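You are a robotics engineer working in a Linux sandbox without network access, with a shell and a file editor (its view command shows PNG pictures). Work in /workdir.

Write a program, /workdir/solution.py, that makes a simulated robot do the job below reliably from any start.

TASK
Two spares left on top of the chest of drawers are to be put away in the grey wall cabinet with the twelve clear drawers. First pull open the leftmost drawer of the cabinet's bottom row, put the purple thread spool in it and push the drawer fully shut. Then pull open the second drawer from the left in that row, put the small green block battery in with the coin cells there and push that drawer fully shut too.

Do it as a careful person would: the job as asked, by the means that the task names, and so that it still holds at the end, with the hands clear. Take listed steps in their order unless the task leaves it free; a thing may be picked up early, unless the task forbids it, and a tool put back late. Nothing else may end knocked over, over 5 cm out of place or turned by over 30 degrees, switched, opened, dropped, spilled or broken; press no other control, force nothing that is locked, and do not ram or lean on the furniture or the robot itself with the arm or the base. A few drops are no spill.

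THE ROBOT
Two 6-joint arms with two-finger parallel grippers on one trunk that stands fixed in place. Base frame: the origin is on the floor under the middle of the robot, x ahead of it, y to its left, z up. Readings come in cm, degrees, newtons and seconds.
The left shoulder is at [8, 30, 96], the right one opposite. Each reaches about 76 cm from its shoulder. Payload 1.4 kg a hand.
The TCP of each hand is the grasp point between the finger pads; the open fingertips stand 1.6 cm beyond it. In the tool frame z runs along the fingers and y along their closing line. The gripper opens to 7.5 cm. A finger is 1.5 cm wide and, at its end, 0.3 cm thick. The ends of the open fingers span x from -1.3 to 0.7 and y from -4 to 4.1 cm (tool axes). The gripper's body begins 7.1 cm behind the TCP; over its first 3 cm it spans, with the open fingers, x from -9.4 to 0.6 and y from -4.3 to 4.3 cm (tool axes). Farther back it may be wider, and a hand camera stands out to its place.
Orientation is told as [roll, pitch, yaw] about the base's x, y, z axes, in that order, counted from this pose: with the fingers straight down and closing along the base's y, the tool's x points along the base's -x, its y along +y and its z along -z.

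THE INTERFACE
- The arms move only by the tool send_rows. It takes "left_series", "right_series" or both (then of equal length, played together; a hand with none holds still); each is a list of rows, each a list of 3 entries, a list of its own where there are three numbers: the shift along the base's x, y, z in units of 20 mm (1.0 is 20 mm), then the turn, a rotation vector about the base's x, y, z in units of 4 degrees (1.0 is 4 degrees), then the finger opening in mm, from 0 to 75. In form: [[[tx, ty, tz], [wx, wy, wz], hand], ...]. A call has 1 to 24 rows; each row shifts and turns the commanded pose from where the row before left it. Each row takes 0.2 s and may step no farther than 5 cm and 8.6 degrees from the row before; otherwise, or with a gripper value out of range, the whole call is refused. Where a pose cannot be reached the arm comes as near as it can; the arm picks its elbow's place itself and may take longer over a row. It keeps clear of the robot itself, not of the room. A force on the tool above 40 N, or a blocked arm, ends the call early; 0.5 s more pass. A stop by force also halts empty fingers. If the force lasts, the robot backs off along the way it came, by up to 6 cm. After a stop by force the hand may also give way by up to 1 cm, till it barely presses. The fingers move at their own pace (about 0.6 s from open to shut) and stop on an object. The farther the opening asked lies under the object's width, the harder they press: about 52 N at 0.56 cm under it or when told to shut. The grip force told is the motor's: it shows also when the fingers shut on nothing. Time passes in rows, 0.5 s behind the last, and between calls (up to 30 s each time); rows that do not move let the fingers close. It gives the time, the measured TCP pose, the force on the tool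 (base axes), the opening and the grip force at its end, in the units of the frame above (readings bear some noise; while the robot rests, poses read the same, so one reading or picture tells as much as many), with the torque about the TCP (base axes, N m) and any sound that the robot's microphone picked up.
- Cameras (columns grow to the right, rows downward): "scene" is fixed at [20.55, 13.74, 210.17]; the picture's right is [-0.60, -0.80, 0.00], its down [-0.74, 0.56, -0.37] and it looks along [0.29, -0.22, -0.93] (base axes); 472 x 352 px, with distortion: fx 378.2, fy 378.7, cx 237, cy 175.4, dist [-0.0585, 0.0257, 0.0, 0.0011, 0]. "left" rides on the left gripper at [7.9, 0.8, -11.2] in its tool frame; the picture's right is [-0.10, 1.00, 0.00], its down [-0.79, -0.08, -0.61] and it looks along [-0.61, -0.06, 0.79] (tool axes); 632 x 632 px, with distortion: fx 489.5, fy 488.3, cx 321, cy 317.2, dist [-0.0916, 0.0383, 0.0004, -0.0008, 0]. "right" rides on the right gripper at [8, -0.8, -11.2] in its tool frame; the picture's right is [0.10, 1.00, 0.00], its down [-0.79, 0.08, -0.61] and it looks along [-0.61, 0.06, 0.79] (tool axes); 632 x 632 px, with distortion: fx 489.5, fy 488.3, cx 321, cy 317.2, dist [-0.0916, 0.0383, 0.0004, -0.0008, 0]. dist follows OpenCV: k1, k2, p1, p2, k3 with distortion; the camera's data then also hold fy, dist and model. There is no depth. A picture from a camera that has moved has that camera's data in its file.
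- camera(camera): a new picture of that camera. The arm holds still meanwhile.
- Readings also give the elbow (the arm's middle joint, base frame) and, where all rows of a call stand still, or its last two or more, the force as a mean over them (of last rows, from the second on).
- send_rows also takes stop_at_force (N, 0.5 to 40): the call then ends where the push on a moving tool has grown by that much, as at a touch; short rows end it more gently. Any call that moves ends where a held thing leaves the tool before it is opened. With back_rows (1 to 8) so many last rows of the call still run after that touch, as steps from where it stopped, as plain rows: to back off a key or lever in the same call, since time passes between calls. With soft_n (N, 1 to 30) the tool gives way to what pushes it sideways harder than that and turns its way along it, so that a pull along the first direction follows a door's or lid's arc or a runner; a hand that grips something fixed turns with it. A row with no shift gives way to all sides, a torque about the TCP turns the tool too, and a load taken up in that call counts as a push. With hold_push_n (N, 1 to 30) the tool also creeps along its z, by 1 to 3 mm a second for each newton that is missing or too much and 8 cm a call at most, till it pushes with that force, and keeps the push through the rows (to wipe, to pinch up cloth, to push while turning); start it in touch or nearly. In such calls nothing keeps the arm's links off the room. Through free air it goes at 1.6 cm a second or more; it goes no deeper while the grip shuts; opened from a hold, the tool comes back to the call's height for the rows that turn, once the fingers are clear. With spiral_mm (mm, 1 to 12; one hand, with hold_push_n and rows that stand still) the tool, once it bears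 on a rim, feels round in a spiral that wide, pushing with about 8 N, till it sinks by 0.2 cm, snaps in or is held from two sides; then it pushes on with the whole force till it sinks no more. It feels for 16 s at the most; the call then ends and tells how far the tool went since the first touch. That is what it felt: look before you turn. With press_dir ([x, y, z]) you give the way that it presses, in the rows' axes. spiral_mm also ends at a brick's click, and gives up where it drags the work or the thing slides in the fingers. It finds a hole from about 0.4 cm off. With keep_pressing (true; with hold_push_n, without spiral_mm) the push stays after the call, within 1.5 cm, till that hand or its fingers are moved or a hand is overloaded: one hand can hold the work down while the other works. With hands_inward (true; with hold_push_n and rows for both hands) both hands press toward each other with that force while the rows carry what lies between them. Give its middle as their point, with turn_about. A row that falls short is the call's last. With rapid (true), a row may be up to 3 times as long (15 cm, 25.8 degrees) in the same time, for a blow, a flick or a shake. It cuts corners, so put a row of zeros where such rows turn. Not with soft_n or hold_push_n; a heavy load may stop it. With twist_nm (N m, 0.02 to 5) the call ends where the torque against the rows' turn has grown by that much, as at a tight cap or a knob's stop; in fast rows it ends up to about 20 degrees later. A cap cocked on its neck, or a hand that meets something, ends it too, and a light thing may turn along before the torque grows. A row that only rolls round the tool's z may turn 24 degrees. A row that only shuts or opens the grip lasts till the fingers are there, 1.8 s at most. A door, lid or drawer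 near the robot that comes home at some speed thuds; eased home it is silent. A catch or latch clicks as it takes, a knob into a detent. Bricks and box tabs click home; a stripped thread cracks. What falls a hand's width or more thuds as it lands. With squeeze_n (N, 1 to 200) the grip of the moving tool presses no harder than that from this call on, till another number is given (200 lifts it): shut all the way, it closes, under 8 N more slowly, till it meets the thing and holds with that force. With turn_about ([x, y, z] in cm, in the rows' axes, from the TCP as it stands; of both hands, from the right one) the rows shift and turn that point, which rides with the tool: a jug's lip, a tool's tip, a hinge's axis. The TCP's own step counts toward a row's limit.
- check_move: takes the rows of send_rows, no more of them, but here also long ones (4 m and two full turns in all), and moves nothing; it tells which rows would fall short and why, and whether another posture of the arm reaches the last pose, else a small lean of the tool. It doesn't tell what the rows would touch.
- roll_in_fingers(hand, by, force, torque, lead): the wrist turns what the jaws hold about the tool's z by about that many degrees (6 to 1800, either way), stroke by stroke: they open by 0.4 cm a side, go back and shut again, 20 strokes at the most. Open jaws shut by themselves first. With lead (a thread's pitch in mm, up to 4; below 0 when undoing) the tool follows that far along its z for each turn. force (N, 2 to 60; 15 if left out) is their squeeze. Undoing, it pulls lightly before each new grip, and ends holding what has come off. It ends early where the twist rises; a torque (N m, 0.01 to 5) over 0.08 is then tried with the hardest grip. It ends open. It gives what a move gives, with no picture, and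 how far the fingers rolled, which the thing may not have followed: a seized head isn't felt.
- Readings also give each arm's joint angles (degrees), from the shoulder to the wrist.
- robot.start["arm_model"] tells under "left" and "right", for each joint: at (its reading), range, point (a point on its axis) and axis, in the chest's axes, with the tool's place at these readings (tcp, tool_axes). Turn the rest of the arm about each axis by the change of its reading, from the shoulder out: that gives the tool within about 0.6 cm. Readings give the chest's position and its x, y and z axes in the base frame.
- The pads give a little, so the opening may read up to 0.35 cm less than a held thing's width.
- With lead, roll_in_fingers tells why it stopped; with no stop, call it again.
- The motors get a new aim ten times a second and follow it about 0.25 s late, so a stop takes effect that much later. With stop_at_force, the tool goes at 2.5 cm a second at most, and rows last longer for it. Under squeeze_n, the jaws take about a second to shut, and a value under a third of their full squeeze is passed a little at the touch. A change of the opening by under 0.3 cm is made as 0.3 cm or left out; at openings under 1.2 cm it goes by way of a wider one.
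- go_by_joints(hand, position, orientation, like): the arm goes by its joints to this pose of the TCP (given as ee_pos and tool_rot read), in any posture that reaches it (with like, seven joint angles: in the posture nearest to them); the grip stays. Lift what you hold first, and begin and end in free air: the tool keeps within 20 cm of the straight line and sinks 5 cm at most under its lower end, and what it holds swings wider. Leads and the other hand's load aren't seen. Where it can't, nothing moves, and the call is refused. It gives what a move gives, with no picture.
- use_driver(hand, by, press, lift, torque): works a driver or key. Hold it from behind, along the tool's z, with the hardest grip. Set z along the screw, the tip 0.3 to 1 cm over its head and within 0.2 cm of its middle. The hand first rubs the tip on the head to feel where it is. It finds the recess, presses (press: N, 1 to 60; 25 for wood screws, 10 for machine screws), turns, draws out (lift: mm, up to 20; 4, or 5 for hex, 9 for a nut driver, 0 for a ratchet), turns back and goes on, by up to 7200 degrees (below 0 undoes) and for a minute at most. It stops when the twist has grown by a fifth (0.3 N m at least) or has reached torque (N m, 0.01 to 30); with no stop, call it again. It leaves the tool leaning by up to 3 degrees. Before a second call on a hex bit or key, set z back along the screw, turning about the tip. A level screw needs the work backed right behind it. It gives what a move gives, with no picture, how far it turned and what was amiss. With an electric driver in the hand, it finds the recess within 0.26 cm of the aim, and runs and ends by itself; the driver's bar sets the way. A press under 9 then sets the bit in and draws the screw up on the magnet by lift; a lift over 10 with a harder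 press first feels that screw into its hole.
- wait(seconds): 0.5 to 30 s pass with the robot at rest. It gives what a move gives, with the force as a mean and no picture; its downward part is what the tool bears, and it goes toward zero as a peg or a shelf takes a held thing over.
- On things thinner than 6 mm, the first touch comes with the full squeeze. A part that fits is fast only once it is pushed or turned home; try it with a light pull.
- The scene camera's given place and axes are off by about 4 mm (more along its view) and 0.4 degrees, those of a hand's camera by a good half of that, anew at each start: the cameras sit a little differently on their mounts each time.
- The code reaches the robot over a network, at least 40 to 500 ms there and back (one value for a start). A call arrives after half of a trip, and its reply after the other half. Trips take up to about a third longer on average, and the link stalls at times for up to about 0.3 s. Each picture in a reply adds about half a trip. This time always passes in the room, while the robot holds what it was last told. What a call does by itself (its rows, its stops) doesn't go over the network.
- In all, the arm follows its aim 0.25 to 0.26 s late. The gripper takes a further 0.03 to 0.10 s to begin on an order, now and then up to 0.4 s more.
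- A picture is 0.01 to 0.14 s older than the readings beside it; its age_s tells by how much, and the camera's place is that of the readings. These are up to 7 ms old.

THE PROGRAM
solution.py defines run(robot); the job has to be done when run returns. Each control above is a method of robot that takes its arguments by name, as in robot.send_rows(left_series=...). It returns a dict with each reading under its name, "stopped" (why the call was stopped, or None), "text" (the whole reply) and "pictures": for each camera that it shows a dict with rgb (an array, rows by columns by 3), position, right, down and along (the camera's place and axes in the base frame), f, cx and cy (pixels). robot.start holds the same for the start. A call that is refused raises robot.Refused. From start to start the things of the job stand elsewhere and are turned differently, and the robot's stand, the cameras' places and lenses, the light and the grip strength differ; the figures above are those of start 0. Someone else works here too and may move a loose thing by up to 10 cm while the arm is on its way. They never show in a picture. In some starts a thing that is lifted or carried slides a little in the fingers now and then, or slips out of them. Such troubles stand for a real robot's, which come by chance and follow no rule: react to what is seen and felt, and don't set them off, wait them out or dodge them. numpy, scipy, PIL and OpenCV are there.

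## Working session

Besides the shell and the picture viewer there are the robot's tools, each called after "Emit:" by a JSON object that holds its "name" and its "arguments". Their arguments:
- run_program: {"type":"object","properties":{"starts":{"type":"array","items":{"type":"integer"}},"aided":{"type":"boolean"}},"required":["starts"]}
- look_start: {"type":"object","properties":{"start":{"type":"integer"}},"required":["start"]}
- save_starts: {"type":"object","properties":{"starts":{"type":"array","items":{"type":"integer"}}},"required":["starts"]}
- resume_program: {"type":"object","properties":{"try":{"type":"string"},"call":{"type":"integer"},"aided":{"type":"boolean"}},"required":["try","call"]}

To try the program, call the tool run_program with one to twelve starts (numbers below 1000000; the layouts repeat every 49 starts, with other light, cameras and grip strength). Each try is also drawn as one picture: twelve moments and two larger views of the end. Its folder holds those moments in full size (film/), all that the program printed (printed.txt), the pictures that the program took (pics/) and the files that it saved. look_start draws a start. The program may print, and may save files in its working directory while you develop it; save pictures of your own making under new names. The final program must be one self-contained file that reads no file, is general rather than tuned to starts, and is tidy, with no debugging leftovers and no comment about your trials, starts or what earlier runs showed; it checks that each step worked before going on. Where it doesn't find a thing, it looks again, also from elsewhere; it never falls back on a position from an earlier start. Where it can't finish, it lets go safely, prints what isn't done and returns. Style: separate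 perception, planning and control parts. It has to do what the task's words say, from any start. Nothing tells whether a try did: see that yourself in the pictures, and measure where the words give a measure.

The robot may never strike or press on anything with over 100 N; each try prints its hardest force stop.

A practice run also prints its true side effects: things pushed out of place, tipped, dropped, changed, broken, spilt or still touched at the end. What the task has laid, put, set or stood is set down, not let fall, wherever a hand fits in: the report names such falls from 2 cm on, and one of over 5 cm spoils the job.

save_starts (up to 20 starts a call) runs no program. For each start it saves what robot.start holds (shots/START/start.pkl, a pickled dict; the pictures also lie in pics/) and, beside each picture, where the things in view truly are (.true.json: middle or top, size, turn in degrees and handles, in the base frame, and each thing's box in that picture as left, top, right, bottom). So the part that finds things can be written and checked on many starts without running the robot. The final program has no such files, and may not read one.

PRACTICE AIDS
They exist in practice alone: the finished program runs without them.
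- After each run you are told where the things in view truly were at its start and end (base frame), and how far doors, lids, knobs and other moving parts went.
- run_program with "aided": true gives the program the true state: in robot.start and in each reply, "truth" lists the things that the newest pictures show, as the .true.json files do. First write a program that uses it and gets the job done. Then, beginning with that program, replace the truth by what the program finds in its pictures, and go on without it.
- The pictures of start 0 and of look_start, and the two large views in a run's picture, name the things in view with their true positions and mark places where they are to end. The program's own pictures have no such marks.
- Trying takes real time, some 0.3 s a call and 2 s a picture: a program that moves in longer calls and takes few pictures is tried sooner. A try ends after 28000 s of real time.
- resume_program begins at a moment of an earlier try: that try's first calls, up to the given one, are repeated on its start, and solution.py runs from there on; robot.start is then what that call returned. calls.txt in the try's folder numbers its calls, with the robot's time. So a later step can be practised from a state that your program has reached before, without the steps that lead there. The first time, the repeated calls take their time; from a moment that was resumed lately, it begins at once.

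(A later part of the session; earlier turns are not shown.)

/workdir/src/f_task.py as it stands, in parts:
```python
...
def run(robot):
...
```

```bash
cd /workdir; cat src/c_items.py
```

```text
# ======================================================================================
# Perception: the two spares
# A spare's frame lies in the middle of its body, with z along its length.
# ======================================================================================

TOP_HEIGHT = 86.0


def hues(rgb):
    """How much greener than red, and how much bluer than green, colours are."""
    logs = np.log(np.asarray(rgb, np.float32) + 5.0)
    return logs[..., 1] - logs[..., 0], logs[..., 2] - logs[..., 1]


def lying(heading, roll=0.0):
    return turn([0, 0, heading]) @ turn([0, 90, 0]) @ turn([0, 0, roll])


class Spool:
    name = "thread spool"
    half = np.array([1.4, 1.4, 2.15])
    thread, chamfer, flange = (1.25, 1.38), (1.05, 1.53), (1.4, 1.82)  # circles: radius, height
    round = True
    levels = (0.12, 0.3)
    like_surroundings = 0.0

    @staticmethod
    def tint(rgb):
        green, blue = hues(rgb)
        return np.minimum(blue, 0.1 - 1.5 * green)

    @staticmethod
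    def postures():
        return [np.eye(3)] + [lying(heading) for heading in range(0, 180, 30)]

    def outline(self, eye):
        """Points and directions of the purple part's outline as seen from `eye`."""
        facing, distance = np.arctan2(eye[1], eye[0]), max(np.hypot(*eye[:2]), 1.5)
        radius, length = self.thread
        hidden = abs(eye[2]) / distance * np.sqrt(self.flange[0] ** 2 - radius ** 2)
        span = np.linspace(0.1 - length, np.clip(self.flange[1] - hidden, 0, length) - 0.1, 12)
        points, directions = [], []
        for sign in (-1, 1):
            angle = facing + sign * np.arccos(radius / distance)
            for z in span * np.copysign(1, eye[2]):
                points.append([radius * np.cos(angle), radius * np.sin(angle), z])
                directions.append(UP)
            slope = lambda circle: (circle[1] - sign * eye[2]) / (distance - circle[0])
            end = min(max(self.thread, self.chamfer, key=slope), self.flange, key=slope)
            for angle in facing + np.arcsin(np.linspace(-0.9, 0.9, 10) / end[0]):
                points.append([end[0] * np.cos(angle), end[0] * np.sin(angle), sign * end[1]])
                directions.append([-np.sin(angle), np.cos(angle), 0])
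        return np.array(points), np.array(directions), np.zeros(len(points))


class Battery:
    name = "block battery"
    half = np.array([1.3, 0.875, 2.25])
    edge_radius = 0.15
    round = False
    levels = (0.05, 0.15, 0.3, 0.45)
    like_surroundings = 0.35

    @staticmethod
    def tint(rgb):
        green, blue = hues(rgb)
        return np.minimum(green + 0.05, -2 * blue)

    @staticmethod
    def postures():
        return ([turn([0, 0, yaw]) for yaw in range(0, 180, 30)]
                + [lying(heading, roll) for heading in range(0, 180, 30) for roll in (0, 90)])

    def outline(self, eye):
        """Points and directions of the body's edges as seen from `eye`, and how much each counts
        without the colour: a face that is seen at a glancing angle mirrors the room."""
        core = self.half - self.edge_radius
        points, directions, plain = [], [], []
        for axis in range(3):
            a, b = (axis + 1) % 3, (axis + 2) % 3
            for sign_a, sign_b in ((-1, -1), (-1, 1), (1, -1), (1, 1)):
                corner, direction = np.zeros(3), np.eye(3)[axis]
                corner[[a, b]] = core[[a, b]] * [sign_a, sign_b]
                facing = unit(eye - corner)[[a, b]] * [sign_a, sign_b]
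                corner[[a, b]] += self.edge_radius * unit(np.abs(facing[::-1]) + 1e-6) * [sign_a, sign_b]
                density = 3 if facing.min() > 0.35 else 6 * ramp(facing.max(), 0.05, 0.4)
                count = int(density * self.half[axis])
                for share in (np.arange(count) + 0.5) / max(count, 1):
                    points.append(corner + 0.9 * (2 * share - 1) * core[axis] * direction)
                    directions.append(direction)
                    plain.append(0.7 if facing.min() > 0.35 or facing.max() < 0.45 else 0.0)
        return np.array(points), np.array(directions), np.array(plain)


def outline_peaks(view, shape, T, reach):
    """The edges of the spare's colour near its outline, with their offsets (cm) and worth."""
    points, directions, plain = shape.outline(apply(inverse(T), view.pose[:3, 3]))
    edges = Edges(view, points, directions, T, reach)
    inside, outside = np.maximum(shape.tint(edges.inner), shape.tint(edges.deep)), shape.tint(edges.outer)
    distinct = np.maximum(ramp(inside - outside, 0.03, 0.25), shape.like_surroundings)
    weights = np.maximum(ramp(inside, -0.02, 0.15) * distinct, plain[:, None]) * edges.shown
    index, steps = strongest_peaks(np.arange(len(edges.offsets)), edges.step, 5, 8)
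    places, weights = edges.offsets[index], np.take_along_axis(weights, index, 1)
    close = np.abs(places[:, :, None] - places[:, None]) < 0.25
    rival = np.max((steps * weights)[:, None] * close, axis=2)
    return edges, places, saturate(steps, 0.07) * weights * ramp(steps * weights / (rival + 1e-6), 0.1, 0.6)


class SpareFit:
    """A spare's pose in one picture, from a guess and the slack (degrees, cm) that it has."""

    def __init__(self, view, shape, guess, slack, reach=0.9):
        T = guess
        for near in (reach, reach / 2, 0.25, 0.2):
            edges, places, worth = outline_peaks(view, shape, T, near)
            J, in_view, fine = edges.J, edges.in_view, max(0.035, 0.8 / edges.scale)
            starts = np.zeros((1, len(J)))
            if near == reach:
                across = [0.5 * reach * (a * view.pose[:3, 0] + b * view.pose[:3, 1])
                          for a in (-1, 0, 1) for b in (-1, 0, 1)]
                starts = np.array(across) @ J[:, 3:].T
            change, _, votes = fit_to_peaks(places, worth, J, starts, change_between(guess, T), slack,
                                            np.geomspace(max(near / 2.5, fine), fine, 6))
            best = votes.sum(1).argmax()
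            T = nudged(T, np.clip(change[best], -25, 25))
        self.pose = T
        self.seen = in_view.mean()
        self.score = votes[best][in_view].sum() / max(in_view.sum(), 0.6 * len(in_view))


def half_extent(shape, R, direction):
    """How far a spare with these axes reaches from its middle along a direction."""
    local = np.abs(direction @ R)
    if shape.round:
        return shape.half[2] * local[2] + shape.half[0] * np.hypot(*local[:2])
    return shape.half @ local


def coloured_patches(view, shape, height):
    """The middles and hulls (pixels) of patches that have the spare's colour and, at this
    height, about its size."""
    tint = shape.tint(cv2.GaussianBlur(view.soft, (0, 0), 1.2))
    patches = []
    for level in shape.levels:
        coloured = (tint > level) & view.free
        mask = cv2.morphologyEx(coloured.astype(np.uint8), cv2.MORPH_OPEN, np.ones((3, 3)))
        for contour in cv2.findContours(mask, cv2.RETR_EXTERNAL, cv2.CHAIN_APPROX_NONE)[0]:
            hull = cv2.convexHull(contour).astype(np.float32)
            middle = (hull.min(axis=(0, 1)) + hull.max(axis=(0, 1))) / 2
            if view.rays(middle)[2] > -0.05:
                continue
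            scale = view.focal[0] / apply(inverse(view.pose), view.on_level(middle, height))[2]
            known = any(np.linalg.norm(middle - other) < 0.5 * scale for other, _ in patches)
            if 1.5 < cv2.contourArea(hull) / scale ** 2 < 28 and not known:
                patches.append((middle, hull))
    return patches


def overlap(view, shape, T, hull):
    """The share that a patch and the spare's outline have in common."""
    points = shape.outline(apply(inverse(T), view.pose[:3, 3]))[0]
    outline = cv2.convexHull(view.project(apply(T, points)).astype(np.float32))
    common = cv2.intersectConvexConvex(outline, hull)[0]
    return common / (cv2.contourArea(outline) + cv2.contourArea(hull) - common)


def find_spares(view, shape, allowed):
    """Fits of a spare that stands or lies on the top, each with its merit."""
    for middle, hull in coloured_patches(view, shape, TOP_HEIGHT + 2):
        for R in shape.postures() if allowed(view.pose[:3, 3], view.on_level(middle, TOP_HEIGHT + 2)) else []:
            guess = pose(view.on_level(middle, TOP_HEIGHT + half_extent(shape, R, UP)), R)
            fit = SpareFit(view, shape, guess, [1, 1, 25, 3, 3, 0.5])
            floating = (fit.pose - guess)[2, 3]
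            yield fit.score * fit.seen + overlap(view, shape, fit.pose, hull) - 0.05 * floating ** 2, fit.pose


def find_spare(views, shape, allowed):
    """The spare's pose from the picture that shows it best, or None."""
    finds = [find for view in views for find in find_spares(view, shape, allowed)]
    merit, T = max(finds, key=lambda find: find[0], default=(0.0, None))
    return T if merit > 1.15 else None


def front_colours(view, drawer):
    """How each square millimetre of a drawer's clear front differs from the rest, in hue and brightness."""
    y, z = np.meshgrid(np.arange(-3.8, 3.8, 0.1), np.arange(1.0, 5.0, 0.1))
    pixels = view.project(apply(drawer, np.stack([np.zeros_like(y), y, z], -1)))
    soft = cv2.GaussianBlur(view.soft, (0, 0), 2.5)
    layers = [view.sample(layer, pixels) for layer in (*hues(soft), 0.3 * np.log(soft.mean(axis=2) + 5))]
    return np.array([layer - np.median(layer) for layer in layers])


def has_arrived(before, after):
    """Whether something of a spare's size has appeared behind a drawer's front."""
    low, high = ndimage.minimum_filter(before, (1, 7, 7)), ndimage.maximum_filter(before, (1, 7, 7))
    return np.sum(np.maximum(after - high, low - after).max(axis=0) > 0.035) > 90


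# ======================================================================================
# Perception: the things that stand near the spares and have to be left alone
# ======================================================================================

def ring(radius, height):
    angles = np.radians(np.arange(0, 360, 45))
    return np.column_stack([radius * np.cos(angles), radius * np.sin(angles), np.full(8, height)])


class BatteryBox:
    hull = np.array([[x, y, z] for x in (-7.0, 7.0) for y in (-5.5, 5.5) for z in (0.0, 8.0)])
    yaws = (0, 45, 90, 135)
    half, radius = np.array([7.0, 5.5, 4.0]), 0.0

    @staticmethod
    def likeness(rgb):
        green, blue = hues(rgb)
        return ramp(green, -0.15, 0.08) * ramp(-blue, 0.08, 0.25)


class SprayBottle:
    hull = np.vstack([ring(3.3, 0.0), ring(3.3, 8.0), ring(1.2, 15.0)])
    yaws = (0,)
    half, radius = np.array([0.0, 0.0, 9.5]), 4.5

    @staticmethod
    def likeness(rgb):
        green, blue = hues(rgb)
        return ramp(-green, 0.1, 0.3) * ramp(-blue, 0.5, 0.8)


def find_bystander(views, kind, middle):
    """The pose of the foot, near `middle`, at which a thing's outline best covers its colour."""
    shrink = 4
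    maps = []
    for view in views:
        area = (shrink * np.linalg.norm(view.pose[:3, 3] - middle) / view.focal[0]) ** 2
        worth = (2 * kind.likeness(view.soft) - 1) * ramp(view.soft.max(axis=2), 8, 30) * view.free
        small = cv2.resize(worth, None, fx=1 / shrink, fy=1 / shrink, interpolation=cv2.INTER_AREA)
        maps.append(area * small)
    placed = lambda guess: pose(middle + [guess[0], guess[1], 0], turn([0, 0, guess[2]]))

    def cover(guess):
        total, corners = 0.0, apply(placed(guess), kind.hull)
        for view, worth in zip(views, maps):
            pixels = (view.project(corners) + 0.5) / shrink - 0.5
            inside = np.zeros(worth.shape, np.uint8)
            cv2.fillConvexPoly(inside, cv2.convexHull(np.rint(16 * pixels).astype(np.int32)), 1, shift=4)
            total += worth[inside > 0].sum()
        return total

    def climb(guess):
        turns = (0, -6, 6) if len(kind.yaws) > 1 else (0,)
        moves = np.array([(x, y, yaw) for x in (0, -1, 1) for y in (0, -1, 1) for yaw in turns])
        for step in (2.0, 2.0, 1.0, 1.0, 1.0, 0.5, 0.5, 0.25):
            guess = max(guess + step * moves, key=cover)
        return guess

    x, y, _ = max(((x, y, 90) for x in range(-16, 17, 4) for y in range(-36, 37, 4)), key=cover)
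    best = max((climb(np.array([x, y, yaw], float)) for yaw in kind.yaws), key=cover)
    return placed(best) if cover(best) > 30 else None
```

Emit:
{"name": "run_program", "arguments": {"starts": [40,41,42,43,44]}}

```text
start 40: the program ran to its end; ended at 255 s after 139 calls; force stops 0; side effects: none; picture: runs/026_start40/film.png
truly, at the start (base frame, cm): bottom left parts cabinet drawer middle [72.3, 6.5, 117.0], slid to 0.0 (shut 0.0, open 12.5); thread spool middle [48.2, 7.9, 88.1], turned 176.0 degrees; bottom second parts cabinet drawer middle [72.3, -3.2, 117.0], slid to 0.0 (shut 0.0, open 12.5); block battery middle [48.2, -0.2, 88.4], turned -124.0 degrees; steel parts dish middle [53.8, -32.7, 88.1], turned -90.0 degrees; used battery box middle [45.8, -11.7, 90.0], turned -84.0 degrees; flux remover bottle middle [60.8, 17.0, 97.2], turned -70.0 degrees; flux remover bottle trigger middle [59.8, 19.9, 104.0], turned to -0.0 degrees (shut 0.0, open 20.0); top chest drawer middle [51.4, -8.0, 69.1], slid to 0.0 (shut 0.0, open 34.3); measuring jug middle [63.0, 62.0, 82.2], turned 30.0 degrees; water bottle middle [65.8, 0.0, 96.6], turned -90.0 degrees; lid middle [65.8, 0.0, 107.0], turned -90.0 degrees; bottom right parts cabinet drawer middle [72.3, -22.5, 117.0], slid to 0.0 (shut 0.0, open 12.5)
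truly, at the end (base frame, cm): bottom left parts cabinet drawer middle [72.3, 6.5, 117.0], slid to -0.0 (shut 0.0, open 12.5); bottom second parts cabinet drawer middle [72.3, -3.2, 117.0], slid to -0.0 (shut 0.0, open 12.5); block battery middle [77.0, -5.0, 115.0], turned -108.0 degrees; bottom second parts cabinet drawer inside top [72.5, -3.2, 114.2], turned -90.0 degrees; flux remover bottle trigger middle [59.8, 19.9, 104.0], turned to -0.0 degrees (shut 0.0, open 20.0); used battery box middle [45.8, -11.7, 90.0], turned -84.0 degrees; steel parts dish middle [53.8, -32.7, 88.1], turned -90.0 degrees; flux remover bottle middle [60.8, 17.0, 97.2], turned -70.0 degrees
truly, parts that move: bottom left parts cabinet drawer slides from 0 (shut) to 125 (open) mm: 0 at the start, 0 to 124.8 on the way, -0 at the end; bottom second parts cabinet drawer slides from 0 (shut) to 125 (open) mm: 0 at the start, 0 to 124.8 on the way, -0 at the end; flux remover bottle trigger turns from 0 (shut) to 20 (open) degrees: -0 at the start, -0 to -0 on the way, -0 at the end; top chest drawer slides from 0 (shut) to 343 (open) mm: 0 at the start, 0 to 0 on the way, 0 at the end; bottom right parts cabinet drawer slides from 0 (shut) to 125 (open) mm: 0 at the start, 0 to 0 on the way, 0 at the end; bottom third parts cabinet drawer slides from 0 (shut) to 125 (open) mm: 0 at the start, 0 to 0 on the way, 0 at the end; middle right parts cabinet drawer slides from 0 (shut) to 125 (open) mm: 0 at the start, 0 to 0 on the way, 0 at the end; middle left parts cabinet drawer slides from 0 (shut) to 125 (open) mm: 0 at the start, 0 to 0 on the way, 0 at the end

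start 41: the program ran to its end; ended at 224 s after 133 calls; force stops 0; side effects: none; picture: runs/026_start41/film.png
truly, at the start (base frame, cm): bottom left parts cabinet drawer middle [67.3, -3.4, 117.0], slid to 0.0 (shut 0.0, open 12.5); thread spool middle [40.1, 12.1, 88.1], turned 28.0 degrees; bottom second parts cabinet drawer middle [67.3, -13.1, 117.0], slid to 0.0 (shut 0.0, open 12.5); block battery middle [43.6, -7.7, 88.4], turned 107.0 degrees; used battery box middle [40.8, -26.9, 90.0], turned -84.0 degrees; steel parts dish middle [48.8, -47.9, 88.1], turned -90.0 degrees; top chest drawer middle [46.4, -18.0, 69.1], slid to 0.0 (shut 0.0, open 34.3); water bottle middle [60.8, -10.0, 96.6], turned -90.0 degrees; measuring jug middle [58.0, 52.0, 82.2], turned 30.0 degrees; lid middle [60.8, -10.0, 107.0], turned -90.0 degrees; flux remover bottle trigger middle [54.8, 9.9, 104.0], turned to -0.0 degrees (shut 0.0, open 20.0); flux remover bottle middle [55.8, 7.0, 97.2], turned -70.0 degrees; bottom right parts cabinet drawer middle [67.3, -32.5, 117.0], slid to 0.0 (shut 0.0, open 12.5); bottom third parts cabinet drawer middle [67.3, -22.8, 117.0], slid to 0.0 (shut 0.0, open 12.5); middle right parts cabinet drawer middle [67.3, -32.5, 126.7], slid to 0.0 (shut 0.0, open 12.5); middle third parts cabinet drawer middle [67.3, -22.8, 126.7], slid to 0.0 (shut 0.0, open 12.5)
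truly, at the end (base frame, cm): bottom left parts cabinet drawer middle [67.3, -3.4, 117.0], slid to -0.0 (shut 0.0, open 12.5); thread spool middle [69.9, -3.5, 115.6], turned -91.0 degrees; bottom left parts cabinet drawer inside top [67.5, -3.4, 114.2], turned -90.0 degrees; bottom second parts cabinet drawer middle [67.3, -13.1, 117.0], slid to 0.0 (shut 0.0, open 12.5); block battery middle [68.3, -13.4, 115.6], turned 91.0 degrees; used battery box middle [40.8, -26.9, 90.0], turned -84.0 degrees; steel parts dish middle [48.8, -47.9, 88.1], turned -90.0 degrees; flux remover bottle trigger middle [54.8, 9.9, 104.0], turned to -0.0 degrees (shut 0.0, open 20.0); lid middle [60.8, -10.0, 107.0], turned -90.0 degrees; bottom right parts cabinet drawer middle [67.3, -32.5, 117.0], slid to 0.0 (shut 0.0, open 12.5); bottom third parts cabinet drawer middle [67.3, -22.8, 117.0], slid to 0.0 (shut 0.0, open 12.5); flux remover bottle middle [55.8, 7.0, 97.2], turned -70.0 degrees; new coin cell middle [64.8, -13.4, 114.4], turned -91.0 degrees; water bottle middle [60.8, -10.0, 96.6], turned -90.0 degrees; middle right parts cabinet drawer middle [67.3, -32.5, 126.7], slid to 0.0 (shut 0.0, open 12.5)
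truly, parts that move: bottom left parts cabinet drawer slides from 0 (shut) to 125 (open) mm: 0 at the start, 0 to 124.8 on the way, -0 at the end; bottom second parts cabinet drawer slides from 0 (shut) to 125 (open) mm: 0 at the start, 0 to 124.8 on the way, 0 at the end; top chest drawer slides from 0 (shut) to 343 (open) mm: 0 at the start, 0 to 0 on the way, 0 at the end; flux remover bottle trigger turns from 0 (shut) to 20 (open) degrees: -0 at the start, -0 to -0 on the way, -0 at the end; bottom right parts cabinet drawer slides from 0 (shut) to 125 (open) mm: 0 at the start, 0 to 0 on the way, 0 at the end; bottom third parts cabinet drawer slides from 0 (shut) to 125 (open) mm: 0 at the start, 0 to 0 on the way, 0 at the end; middle right parts cabinet drawer slides from 0 (shut) to 125 (open) mm: 0 at the start, 0 to 0 on the way, 0 at the end; middle third parts cabinet drawer slides from 0 (shut) to 125 (open) mm: 0 at the start, 0 to 0 on the way, 0 at the end

start 42: the program ran to its end; ended at 226 s after 130 calls; force stops 0; side effects: none; picture: runs/026_start42/film.png
truly, at the start (base frame, cm): bottom left parts cabinet drawer middle [67.3, 6.5, 117.0], slid to 0.0 (shut 0.0, open 12.5); thread spool middle [40.9, 7.4, 88.1], turned -176.0 degrees; bottom second parts cabinet drawer middle [67.3, -3.2, 117.0], slid to 0.0 (shut 0.0, open 12.5); block battery middle [42.6, 2.0, 88.4], turned 76.0 degrees; steel parts dish middle [48.8, -37.4, 88.1], turned -90.0 degrees; flux remover bottle middle [55.8, 17.0, 97.2], turned -70.0 degrees; used battery box middle [40.8, -16.4, 90.0], turned -84.0 degrees; measuring jug middle [58.0, 62.0, 82.2], turned 30.0 degrees; water bottle middle [60.8, 0.0, 96.6], turned -90.0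 degrees; top chest drawer middle [46.4, -8.0, 69.1], slid to 0.0 (shut 0.0, open 34.3); lid middle [60.8, 0.0, 107.0], turned -90.0 degrees; ultrasonic bath cord middle [28.7, 70.0, 76.6]; ultrasonic bath lid middle [14.8, 66.0, 85.1], turned to -0.0 degrees (shut 0.0, open 105.0); ultrasonic bath plug middle [40.0, 74.0, 79.7], turned -90.0 degrees
truly, at the end (base frame, cm): bottom left parts cabinet drawer middle [67.3, 6.5, 117.0], slid to -0.0 (shut 0.0, open 12.5); bottom second parts cabinet drawer middle [67.3, -3.2, 117.0], slid to -0.0 (shut 0.0, open 12.5); block battery middle [72.3, -2.2, 115.0], turned 131.0 degrees; bottom second parts cabinet drawer inside top [67.5, -3.2, 114.2], turned -90.0 degrees; used battery box middle [40.8, -16.4, 90.0], turned -84.0 degrees; flux remover bottle trigger middle [54.8, 19.9, 104.0], turned to -0.0 degrees (shut 0.0, open 20.0); steel parts dish middle [48.8, -37.4, 88.1], turned -90.0 degrees; flux remover bottle middle [55.8, 17.0, 97.2], turned -70.0 degrees; bottom right parts cabinet drawer middle [67.3, -22.5, 117.0], slid to 0.0 (shut 0.0, open 12.5); ultrasonic bath lid middle [14.8, 66.0, 85.1], turned to -0.0 degrees (shut 0.0, open 105.0)
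truly, parts that move: bottom left parts cabinet drawer slides from 0 (shut) to 125 (open) mm: 0 at the start, 0 to 124.8 on the way, -0 at the end; bottom second parts cabinet drawer slides from 0 (shut) to 125 (open) mm: 0 at the start, 0 to 124.8 on the way, -0 at the end; top chest drawer slides from 0 (shut) to 343 (open) mm: 0 at the start, 0 to 0 on the way, 0 at the end; ultrasonic bath lid turns from 0 (shut) to 105 (open) degrees: -0 at the start, -0 to -0 on the way, -0 at the end; middle left parts cabinet drawer slides from 0 (shut) to 125 (open) mm: 0 at the start, 0 to 0 on the way, 0 at the end; bottom right parts cabinet drawer slides from 0 (shut) to 125 (open) mm: 0 at the start, 0 to 0 on the way, 0 at the end; middle right parts cabinet drawer slides from 0 (shut) to 125 (open) mm: 0 at the start, 0 to 0 on the way, 0 at the end; bottom third parts cabinet drawer slides from 0 (shut) to 125 (open) mm: 0 at the start, 0 to 0 on the way, 0 at the end

start 43: the program ran to its end; ended at 214 s after 129 calls; force stops 0; side effects: none; picture: runs/026_start43/film.png
truly, at the start (base frame, cm): bottom left parts cabinet drawer middle [72.3, 11.6, 117.0], slid to 0.0 (shut 0.0, open 12.5); thread spool middle [56.1, 8.3, 88.1], turned -153.0 degrees; bottom second parts cabinet drawer middle [72.3, 1.9, 117.0], slid to 0.0 (shut 0.0, open 12.5); block battery middle [37.2, 9.0, 88.4], turned 63.0 degrees; steel parts dish middle [53.8, -32.5, 88.1], turned -90.0 degrees; used battery box middle [45.8, -11.5, 90.0], turned -84.0 degrees; flux remover bottle middle [60.8, 22.0, 97.2], turned -70.0 degrees; flux remover bottle trigger middle [59.8, 24.9, 104.0], turned to -0.0 degrees (shut 0.0, open 20.0); top chest drawer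 middle [51.4, -3.0, 69.1], slid to 0.0 (shut 0.0, open 34.3); water bottle middle [65.8, 5.0, 96.6], turned -90.0 degrees; lid middle [65.8, 5.0, 107.0], turned -90.0 degrees; measuring jug middle [63.0, 67.0, 82.2], turned 30.0 degrees; bottom right parts cabinet drawer middle [72.3, -17.5, 117.0], slid to 0.0 (shut 0.0, open 12.5)
truly, at the end (base frame, cm): bottom left parts cabinet drawer middle [72.3, 11.6, 117.0], slid to -0.0 (shut 0.0, open 12.5); thread spool middle [76.4, 11.6, 116.3], turned -170.0 degrees; bottom second parts cabinet drawer middle [72.3, 1.9, 117.0], slid to -0.0 (shut 0.0, open 12.5); block battery middle [77.0, 0.3, 115.0], turned 72.0 degrees; bottom second parts cabinet drawer inside top [72.5, 1.9, 114.2], turned -90.0 degrees; used battery box middle [45.8, -11.5, 90.0], turned -84.0 degrees; flux remover bottle trigger middle [59.8, 24.9, 104.0], turned to -0.0 degrees (shut 0.0, open 20.0); steel parts dish middle [53.8, -32.5, 88.1], turned -90.0 degrees; flux remover bottle middle [60.8, 22.0, 97.2], turned -70.0 degrees
truly, parts that move: bottom left parts cabinet drawer slides from 0 (shut) to 125 (open) mm: 0 at the start, 0 to 124.8 on the way, -0 at the end; bottom second parts cabinet drawer slides from 0 (shut) to 125 (open) mm: 0 at the start, 0 to 124.8 on the way, -0 at the end; flux remover bottle trigger turns from 0 (shut) to 20 (open) degrees: -0 at the start, -0 to -0 on the way, -0 at the end; top chest drawer slides from 0 (shut) to 343 (open) mm: 0 at the start, 0 to 0 on the way, 0 at the end; bottom right parts cabinet drawer slides from 0 (shut) to 125 (open) mm: 0 at the start, 0 to 0 on the way, 0 at the end; bottom third parts cabinet drawer slides from 0 (shut) to 125 (open) mm: 0 at the start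, 0 to 0 on the way, 0 at the end; middle right parts cabinet drawer slides from 0 (shut) to 125 (open) mm: 0 at the start, 0 to 0 on the way, 0 at the end; middle left parts cabinet drawer slides from 0 (shut) to 125 (open) mm: 0 at the start, 0 to 0 on the way, 0 at the end

start 44: the program ran to its end; ended at 249 s after 137 calls; force stops 0; side effects: none; picture: runs/026_start44/film.png
truly, at the start (base frame, cm): bottom left parts cabinet drawer middle [72.3, 1.6, 117.0], slid to 0.0 (shut 0.0, open 12.5); thread spool middle [44.2, 14.3, 88.1], turned -14.0 degrees; bottom second parts cabinet drawer middle [72.3, -8.1, 117.0], slid to 0.0 (shut 0.0, open 12.5); block battery middle [47.3, -0.4, 88.4], turned 140.0 degrees; used battery box middle [48.9, -19.0, 90.0], turned -84.0 degrees; steel parts dish middle [56.9, -40.0, 88.1], turned -90.0 degrees; flux remover bottle middle [60.8, 12.0, 97.2], turned -70.0 degrees; flux remover bottle trigger middle [59.8, 14.9, 104.0], turned to -0.0 degrees (shut 0.0, open 20.0); top chest drawer middle [51.4, -13.0, 69.1], slid to 0.0 (shut 0.0, open 34.3); water bottle middle [65.8, -5.0, 96.6], turned -90.0 degrees
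truly, at the end (base frame, cm): bottom left parts cabinet drawer middle [72.3, 1.6, 117.0], slid to -0.0 (shut 0.0, open 12.5); thread spool middle [75.9, 1.6, 116.3], turned -3.0 degrees; bottom second parts cabinet drawer middle [72.3, -8.1, 117.0], slid to -0.0 (shut 0.0, open 12.5); block battery middle [75.8, -10.1, 115.5], turned -51.0 degrees; used battery box middle [48.9, -19.0, 90.0], turned -84.0 degrees; flux remover bottle trigger middle [59.8, 14.9, 104.0], turned to -0.0 degrees (shut 0.0, open 20.0); steel parts dish middle [56.9, -40.0, 88.1], turned -90.0 degrees; flux remover bottle middle [60.8, 12.0, 97.2], turned -70.0 degrees
truly, parts that move: bottom left parts cabinet drawer slides from 0 (shut) to 125 (open) mm: 0 at the start, 0 to 124.8 on the way, -0 at the end; bottom second parts cabinet drawer slides from 0 (shut) to 125 (open) mm: 0 at the start, 0 to 124.8 on the way, -0 at the end; flux remover bottle trigger turns from 0 (shut) to 20 (open) degrees: -0 at the start, -0 to -0 on the way, -0 at the end; top chest drawer slides from 0 (shut) to 343 (open) mm: 0 at the start, 0 to 0 on the way, 0 at the end; bottom right parts cabinet drawer slides from 0 (shut) to 125 (open) mm: 0 at the start, 0 to 0 on the way, 0 at the end; middle left parts cabinet drawer slides from 0 (shut) to 125 (open) mm: 0 at the start, 0 to 0 on the way, 0 at the end; middle second parts cabinet drawer slides from 0 (shut) to 125 (open) mm: 0 at the start, 0 to 0 on the way, 0 at the end; bottom third parts cabinet drawer slides from 0 (shut) to 125 (open) mm: 0 at the start, 0 to 0 on the way, 0 at the end
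```

```bash
cd /workdir; for d in runs/026*; do echo $d; cat $d/printed.txt; done; ls runs/026_start40 runs/026_start40/film; ls runs/026_start40/pics | tr '\n' ' '
```

```text
runs/026_start40
runs/026_start41
runs/026_start42
runs/026_start43
runs/026_start44
runs/026_start40:
calls.txt
film
film.png
pics
printed.txt
solution.py

runs/026_start40/film:
00_0s.png
01_18s.png
02_40s.png
03_53s.png
04_75s.png
05_94s.png
06_118s.png
07_144s.png
08_172s.png
09_194s.png
10_229s.png
11_255s.png
000_left.json 000_left.png 000_right.json 000_right.png 000_scene.json 000_scene.png 005_left.json 005_left.png 012_right.json 012_right.png 016_left.json 016_left.png 018_left.json 018_left.png 021_left.json 021_left.png 023_left.json 023_left.png 027_right.json 027_right.png 029_right.json 029_right.png 032_right.json 032_right.png 034_right.json 034_right.png 038_left.json 038_left.png 041_left.json 041_left.png 053_left.json 053_left.png 054_left.json 054_left.png 057_left.json 057_left.png 059_left.json 059_left.png 062_left.json 062_left.png 065_left.json 065_left.png 069_left.json 069_left.png 073_left.json 073_left.png 074_left.json 074_left.png 076_left.json 076_left.png 077_left.json 077_left.png 084_left.json 084_left.png 085_left.json 085_left.png 087_left.json 087_left.png 092_left.json 092_left.png 097_right.json 097_right.png 099_right.json 099_right.png 111_right.json 111_right.png 112_right.json 112_right.png 114_right.json 114_right.png 118_left.json 118_left.png 124_right.json 124_right.png 127_left.json 127_left.png 130_left.json 130_left.png 135_left.json 135_left.png 137_left.json 137_left.png 141_left.json 141_left.png 144_left.json 144_left.png 145_left.json 145_left.png 148_left.json 148_left.png 149_left.json 149_left.png 157_right.json 157_right.png 158_right.json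 158_right.png 160_right.json 160_right.png 166_right.json 166_right.png 
```

View /workdir/runs/026_start40/film.png

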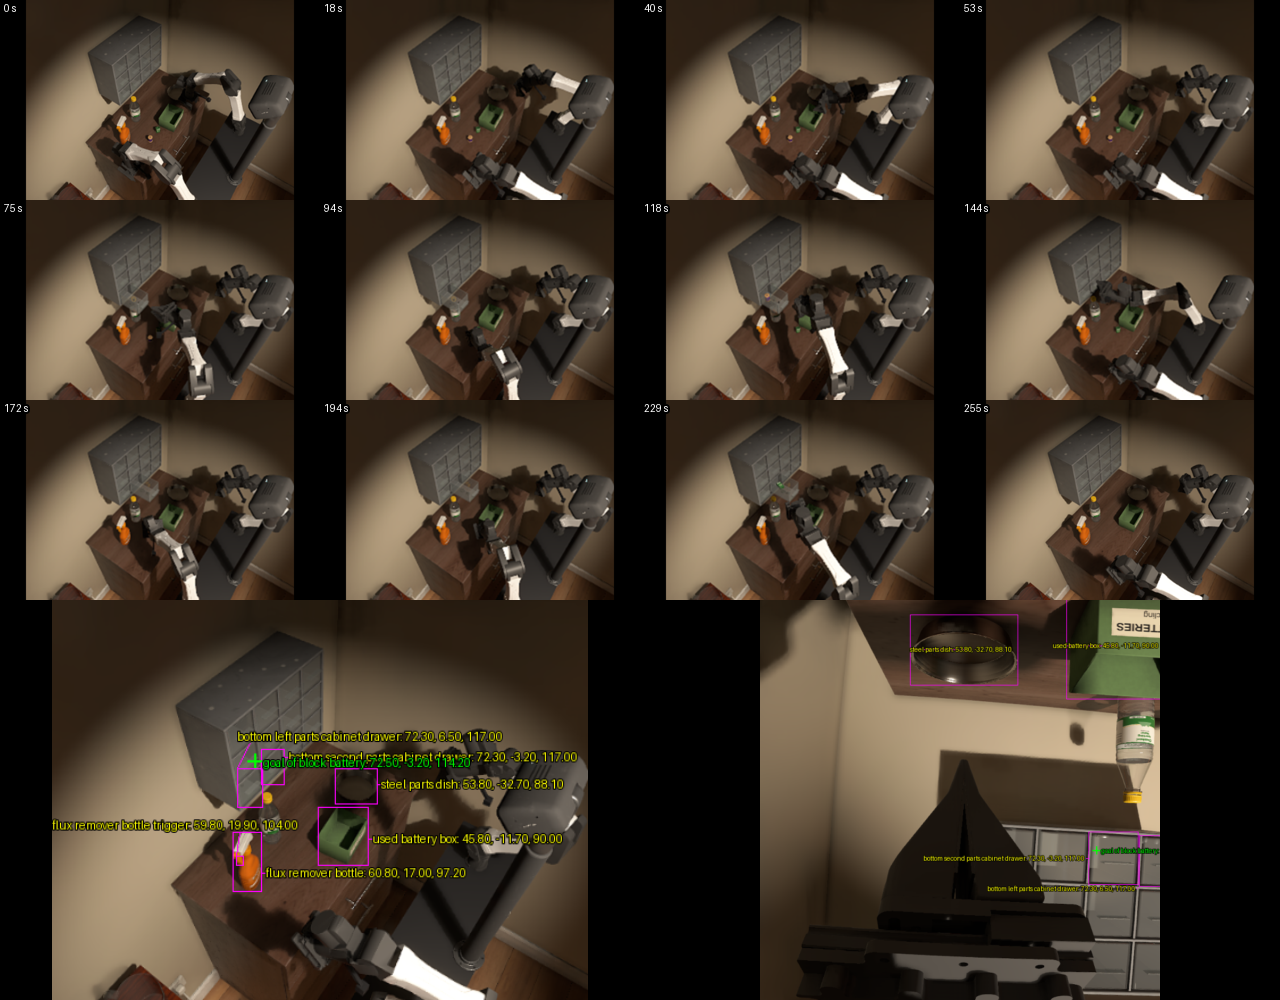

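```bash
cd /workdir; ls runs/026_start42/film; ls runs/026_start42/pics/*.png | sed 's/.*\///' | tr '\n' ' '; cat > dev/zoom.py <<'E'
# crops of the film round the cabinet: python dev/zoom.py out.png run...
import sys,glob,cv2,numpy as np
rows=[]
for d in sys.argv[2:]:
    fs=sorted(glob.glob(f'/workdir/runs/{d}/film/*.png'))[5:]
    ims=[cv2.imread(f) for f in fs]; h,w=ims[0].shape[:2]
    row=[]
    for f,im in zip(fs,ims):
        c=cv2.resize(im[int(.3*h):int(.75*h),int(.25*w):int(.58*w)],(220,224),interpolation=cv2.INTER_CUBIC)
        c=np.clip(c*(110/c.mean()),0,255).astype(np.uint8)
        cv2.putText(c,d[9:]+' '+f.split('_')[-1][:-4],(3,14),0,.45,(0,255,255),1); row.append(c)
    rows.append(np.hstack(row))
cv2.imwrite(sys.argv[1],np.vstack(rows))
E
python dev/zoom.py /tmp/z.png 026_start40 026_start42
```

```text
00_0s.png
01_17s.png
02_31s.png
03_53s.png
04_74s.png
05_86s.png
06_106s.png
07_121s.png
08_145s.png
09_175s.png
10_201s.png
11_226s.png
000_left.png 000_right.png 000_scene.png 005_left.png 012_right.png 016_left.png 018_left.png 021_left.png 023_left.png 027_right.png 029_right.png 031_right.png 034_right.png 038_left.png 040_left.png 052_left.png 053_left.png 055_left.png 058_left.png 060_left.png 062_left.png 066_left.png 070_left.png 071_left.png 073_left.png 074_left.png 084_left.png 085_left.png 087_left.png 092_left.png 097_right.png 099_right.png 111_right.png 112_right.png 114_right.png 118_left.png 120_left.png 125_left.png 129_left.png 132_left.png 133_left.png 136_left.png 137_left.png 146_right.png 147_right.png 149_right.png 155_right.png 
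```

View /tmp/z.png

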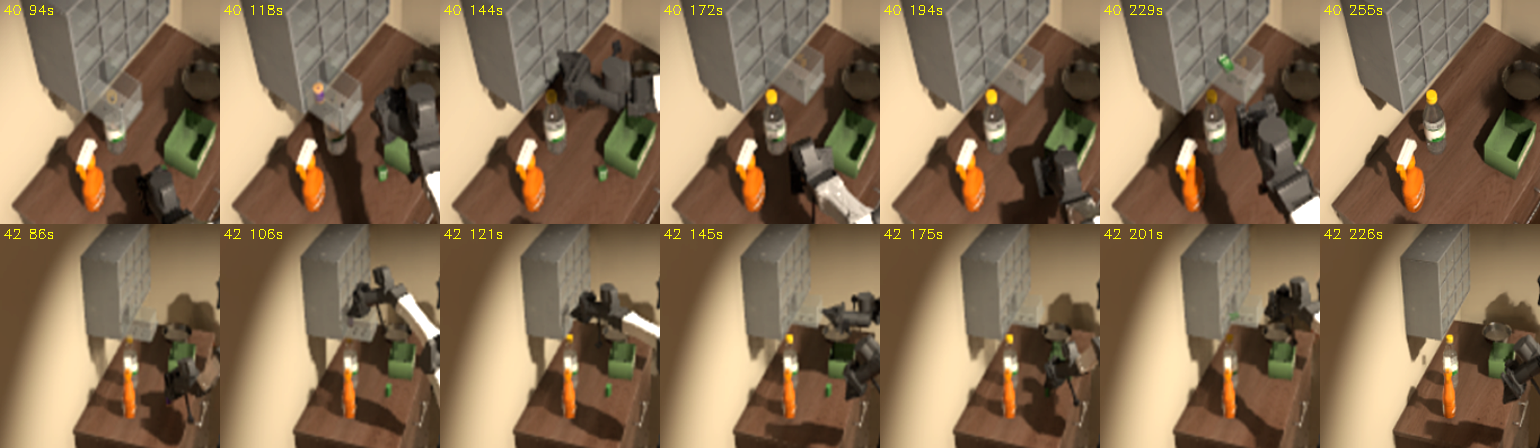

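```bash
cd /workdir; cat > dev/hand.py <<'E'
# python dev/hand.py out.png run pic... (turned upright, brightened)
import sys,cv2,numpy as np
ims=[]
for n in sys.argv[3:]:
    im=cv2.imread(f'/workdir/runs/{sys.argv[2]}/pics/{n}.png')[::-1,::-1]
    im=cv2.resize(np.clip(im*(95/im.mean()),0,255).astype(np.uint8),(480,480)); cv2.putText(im,n,(3,14),0,.5,(0,255,255),1); ims.append(im)
cv2.imwrite(sys.argv[1],np.hstack(ims))
E
python dev/hand.py /tmp/z.png 026_start42 053_left 073_left 085_left
```

```text
(no output)
```

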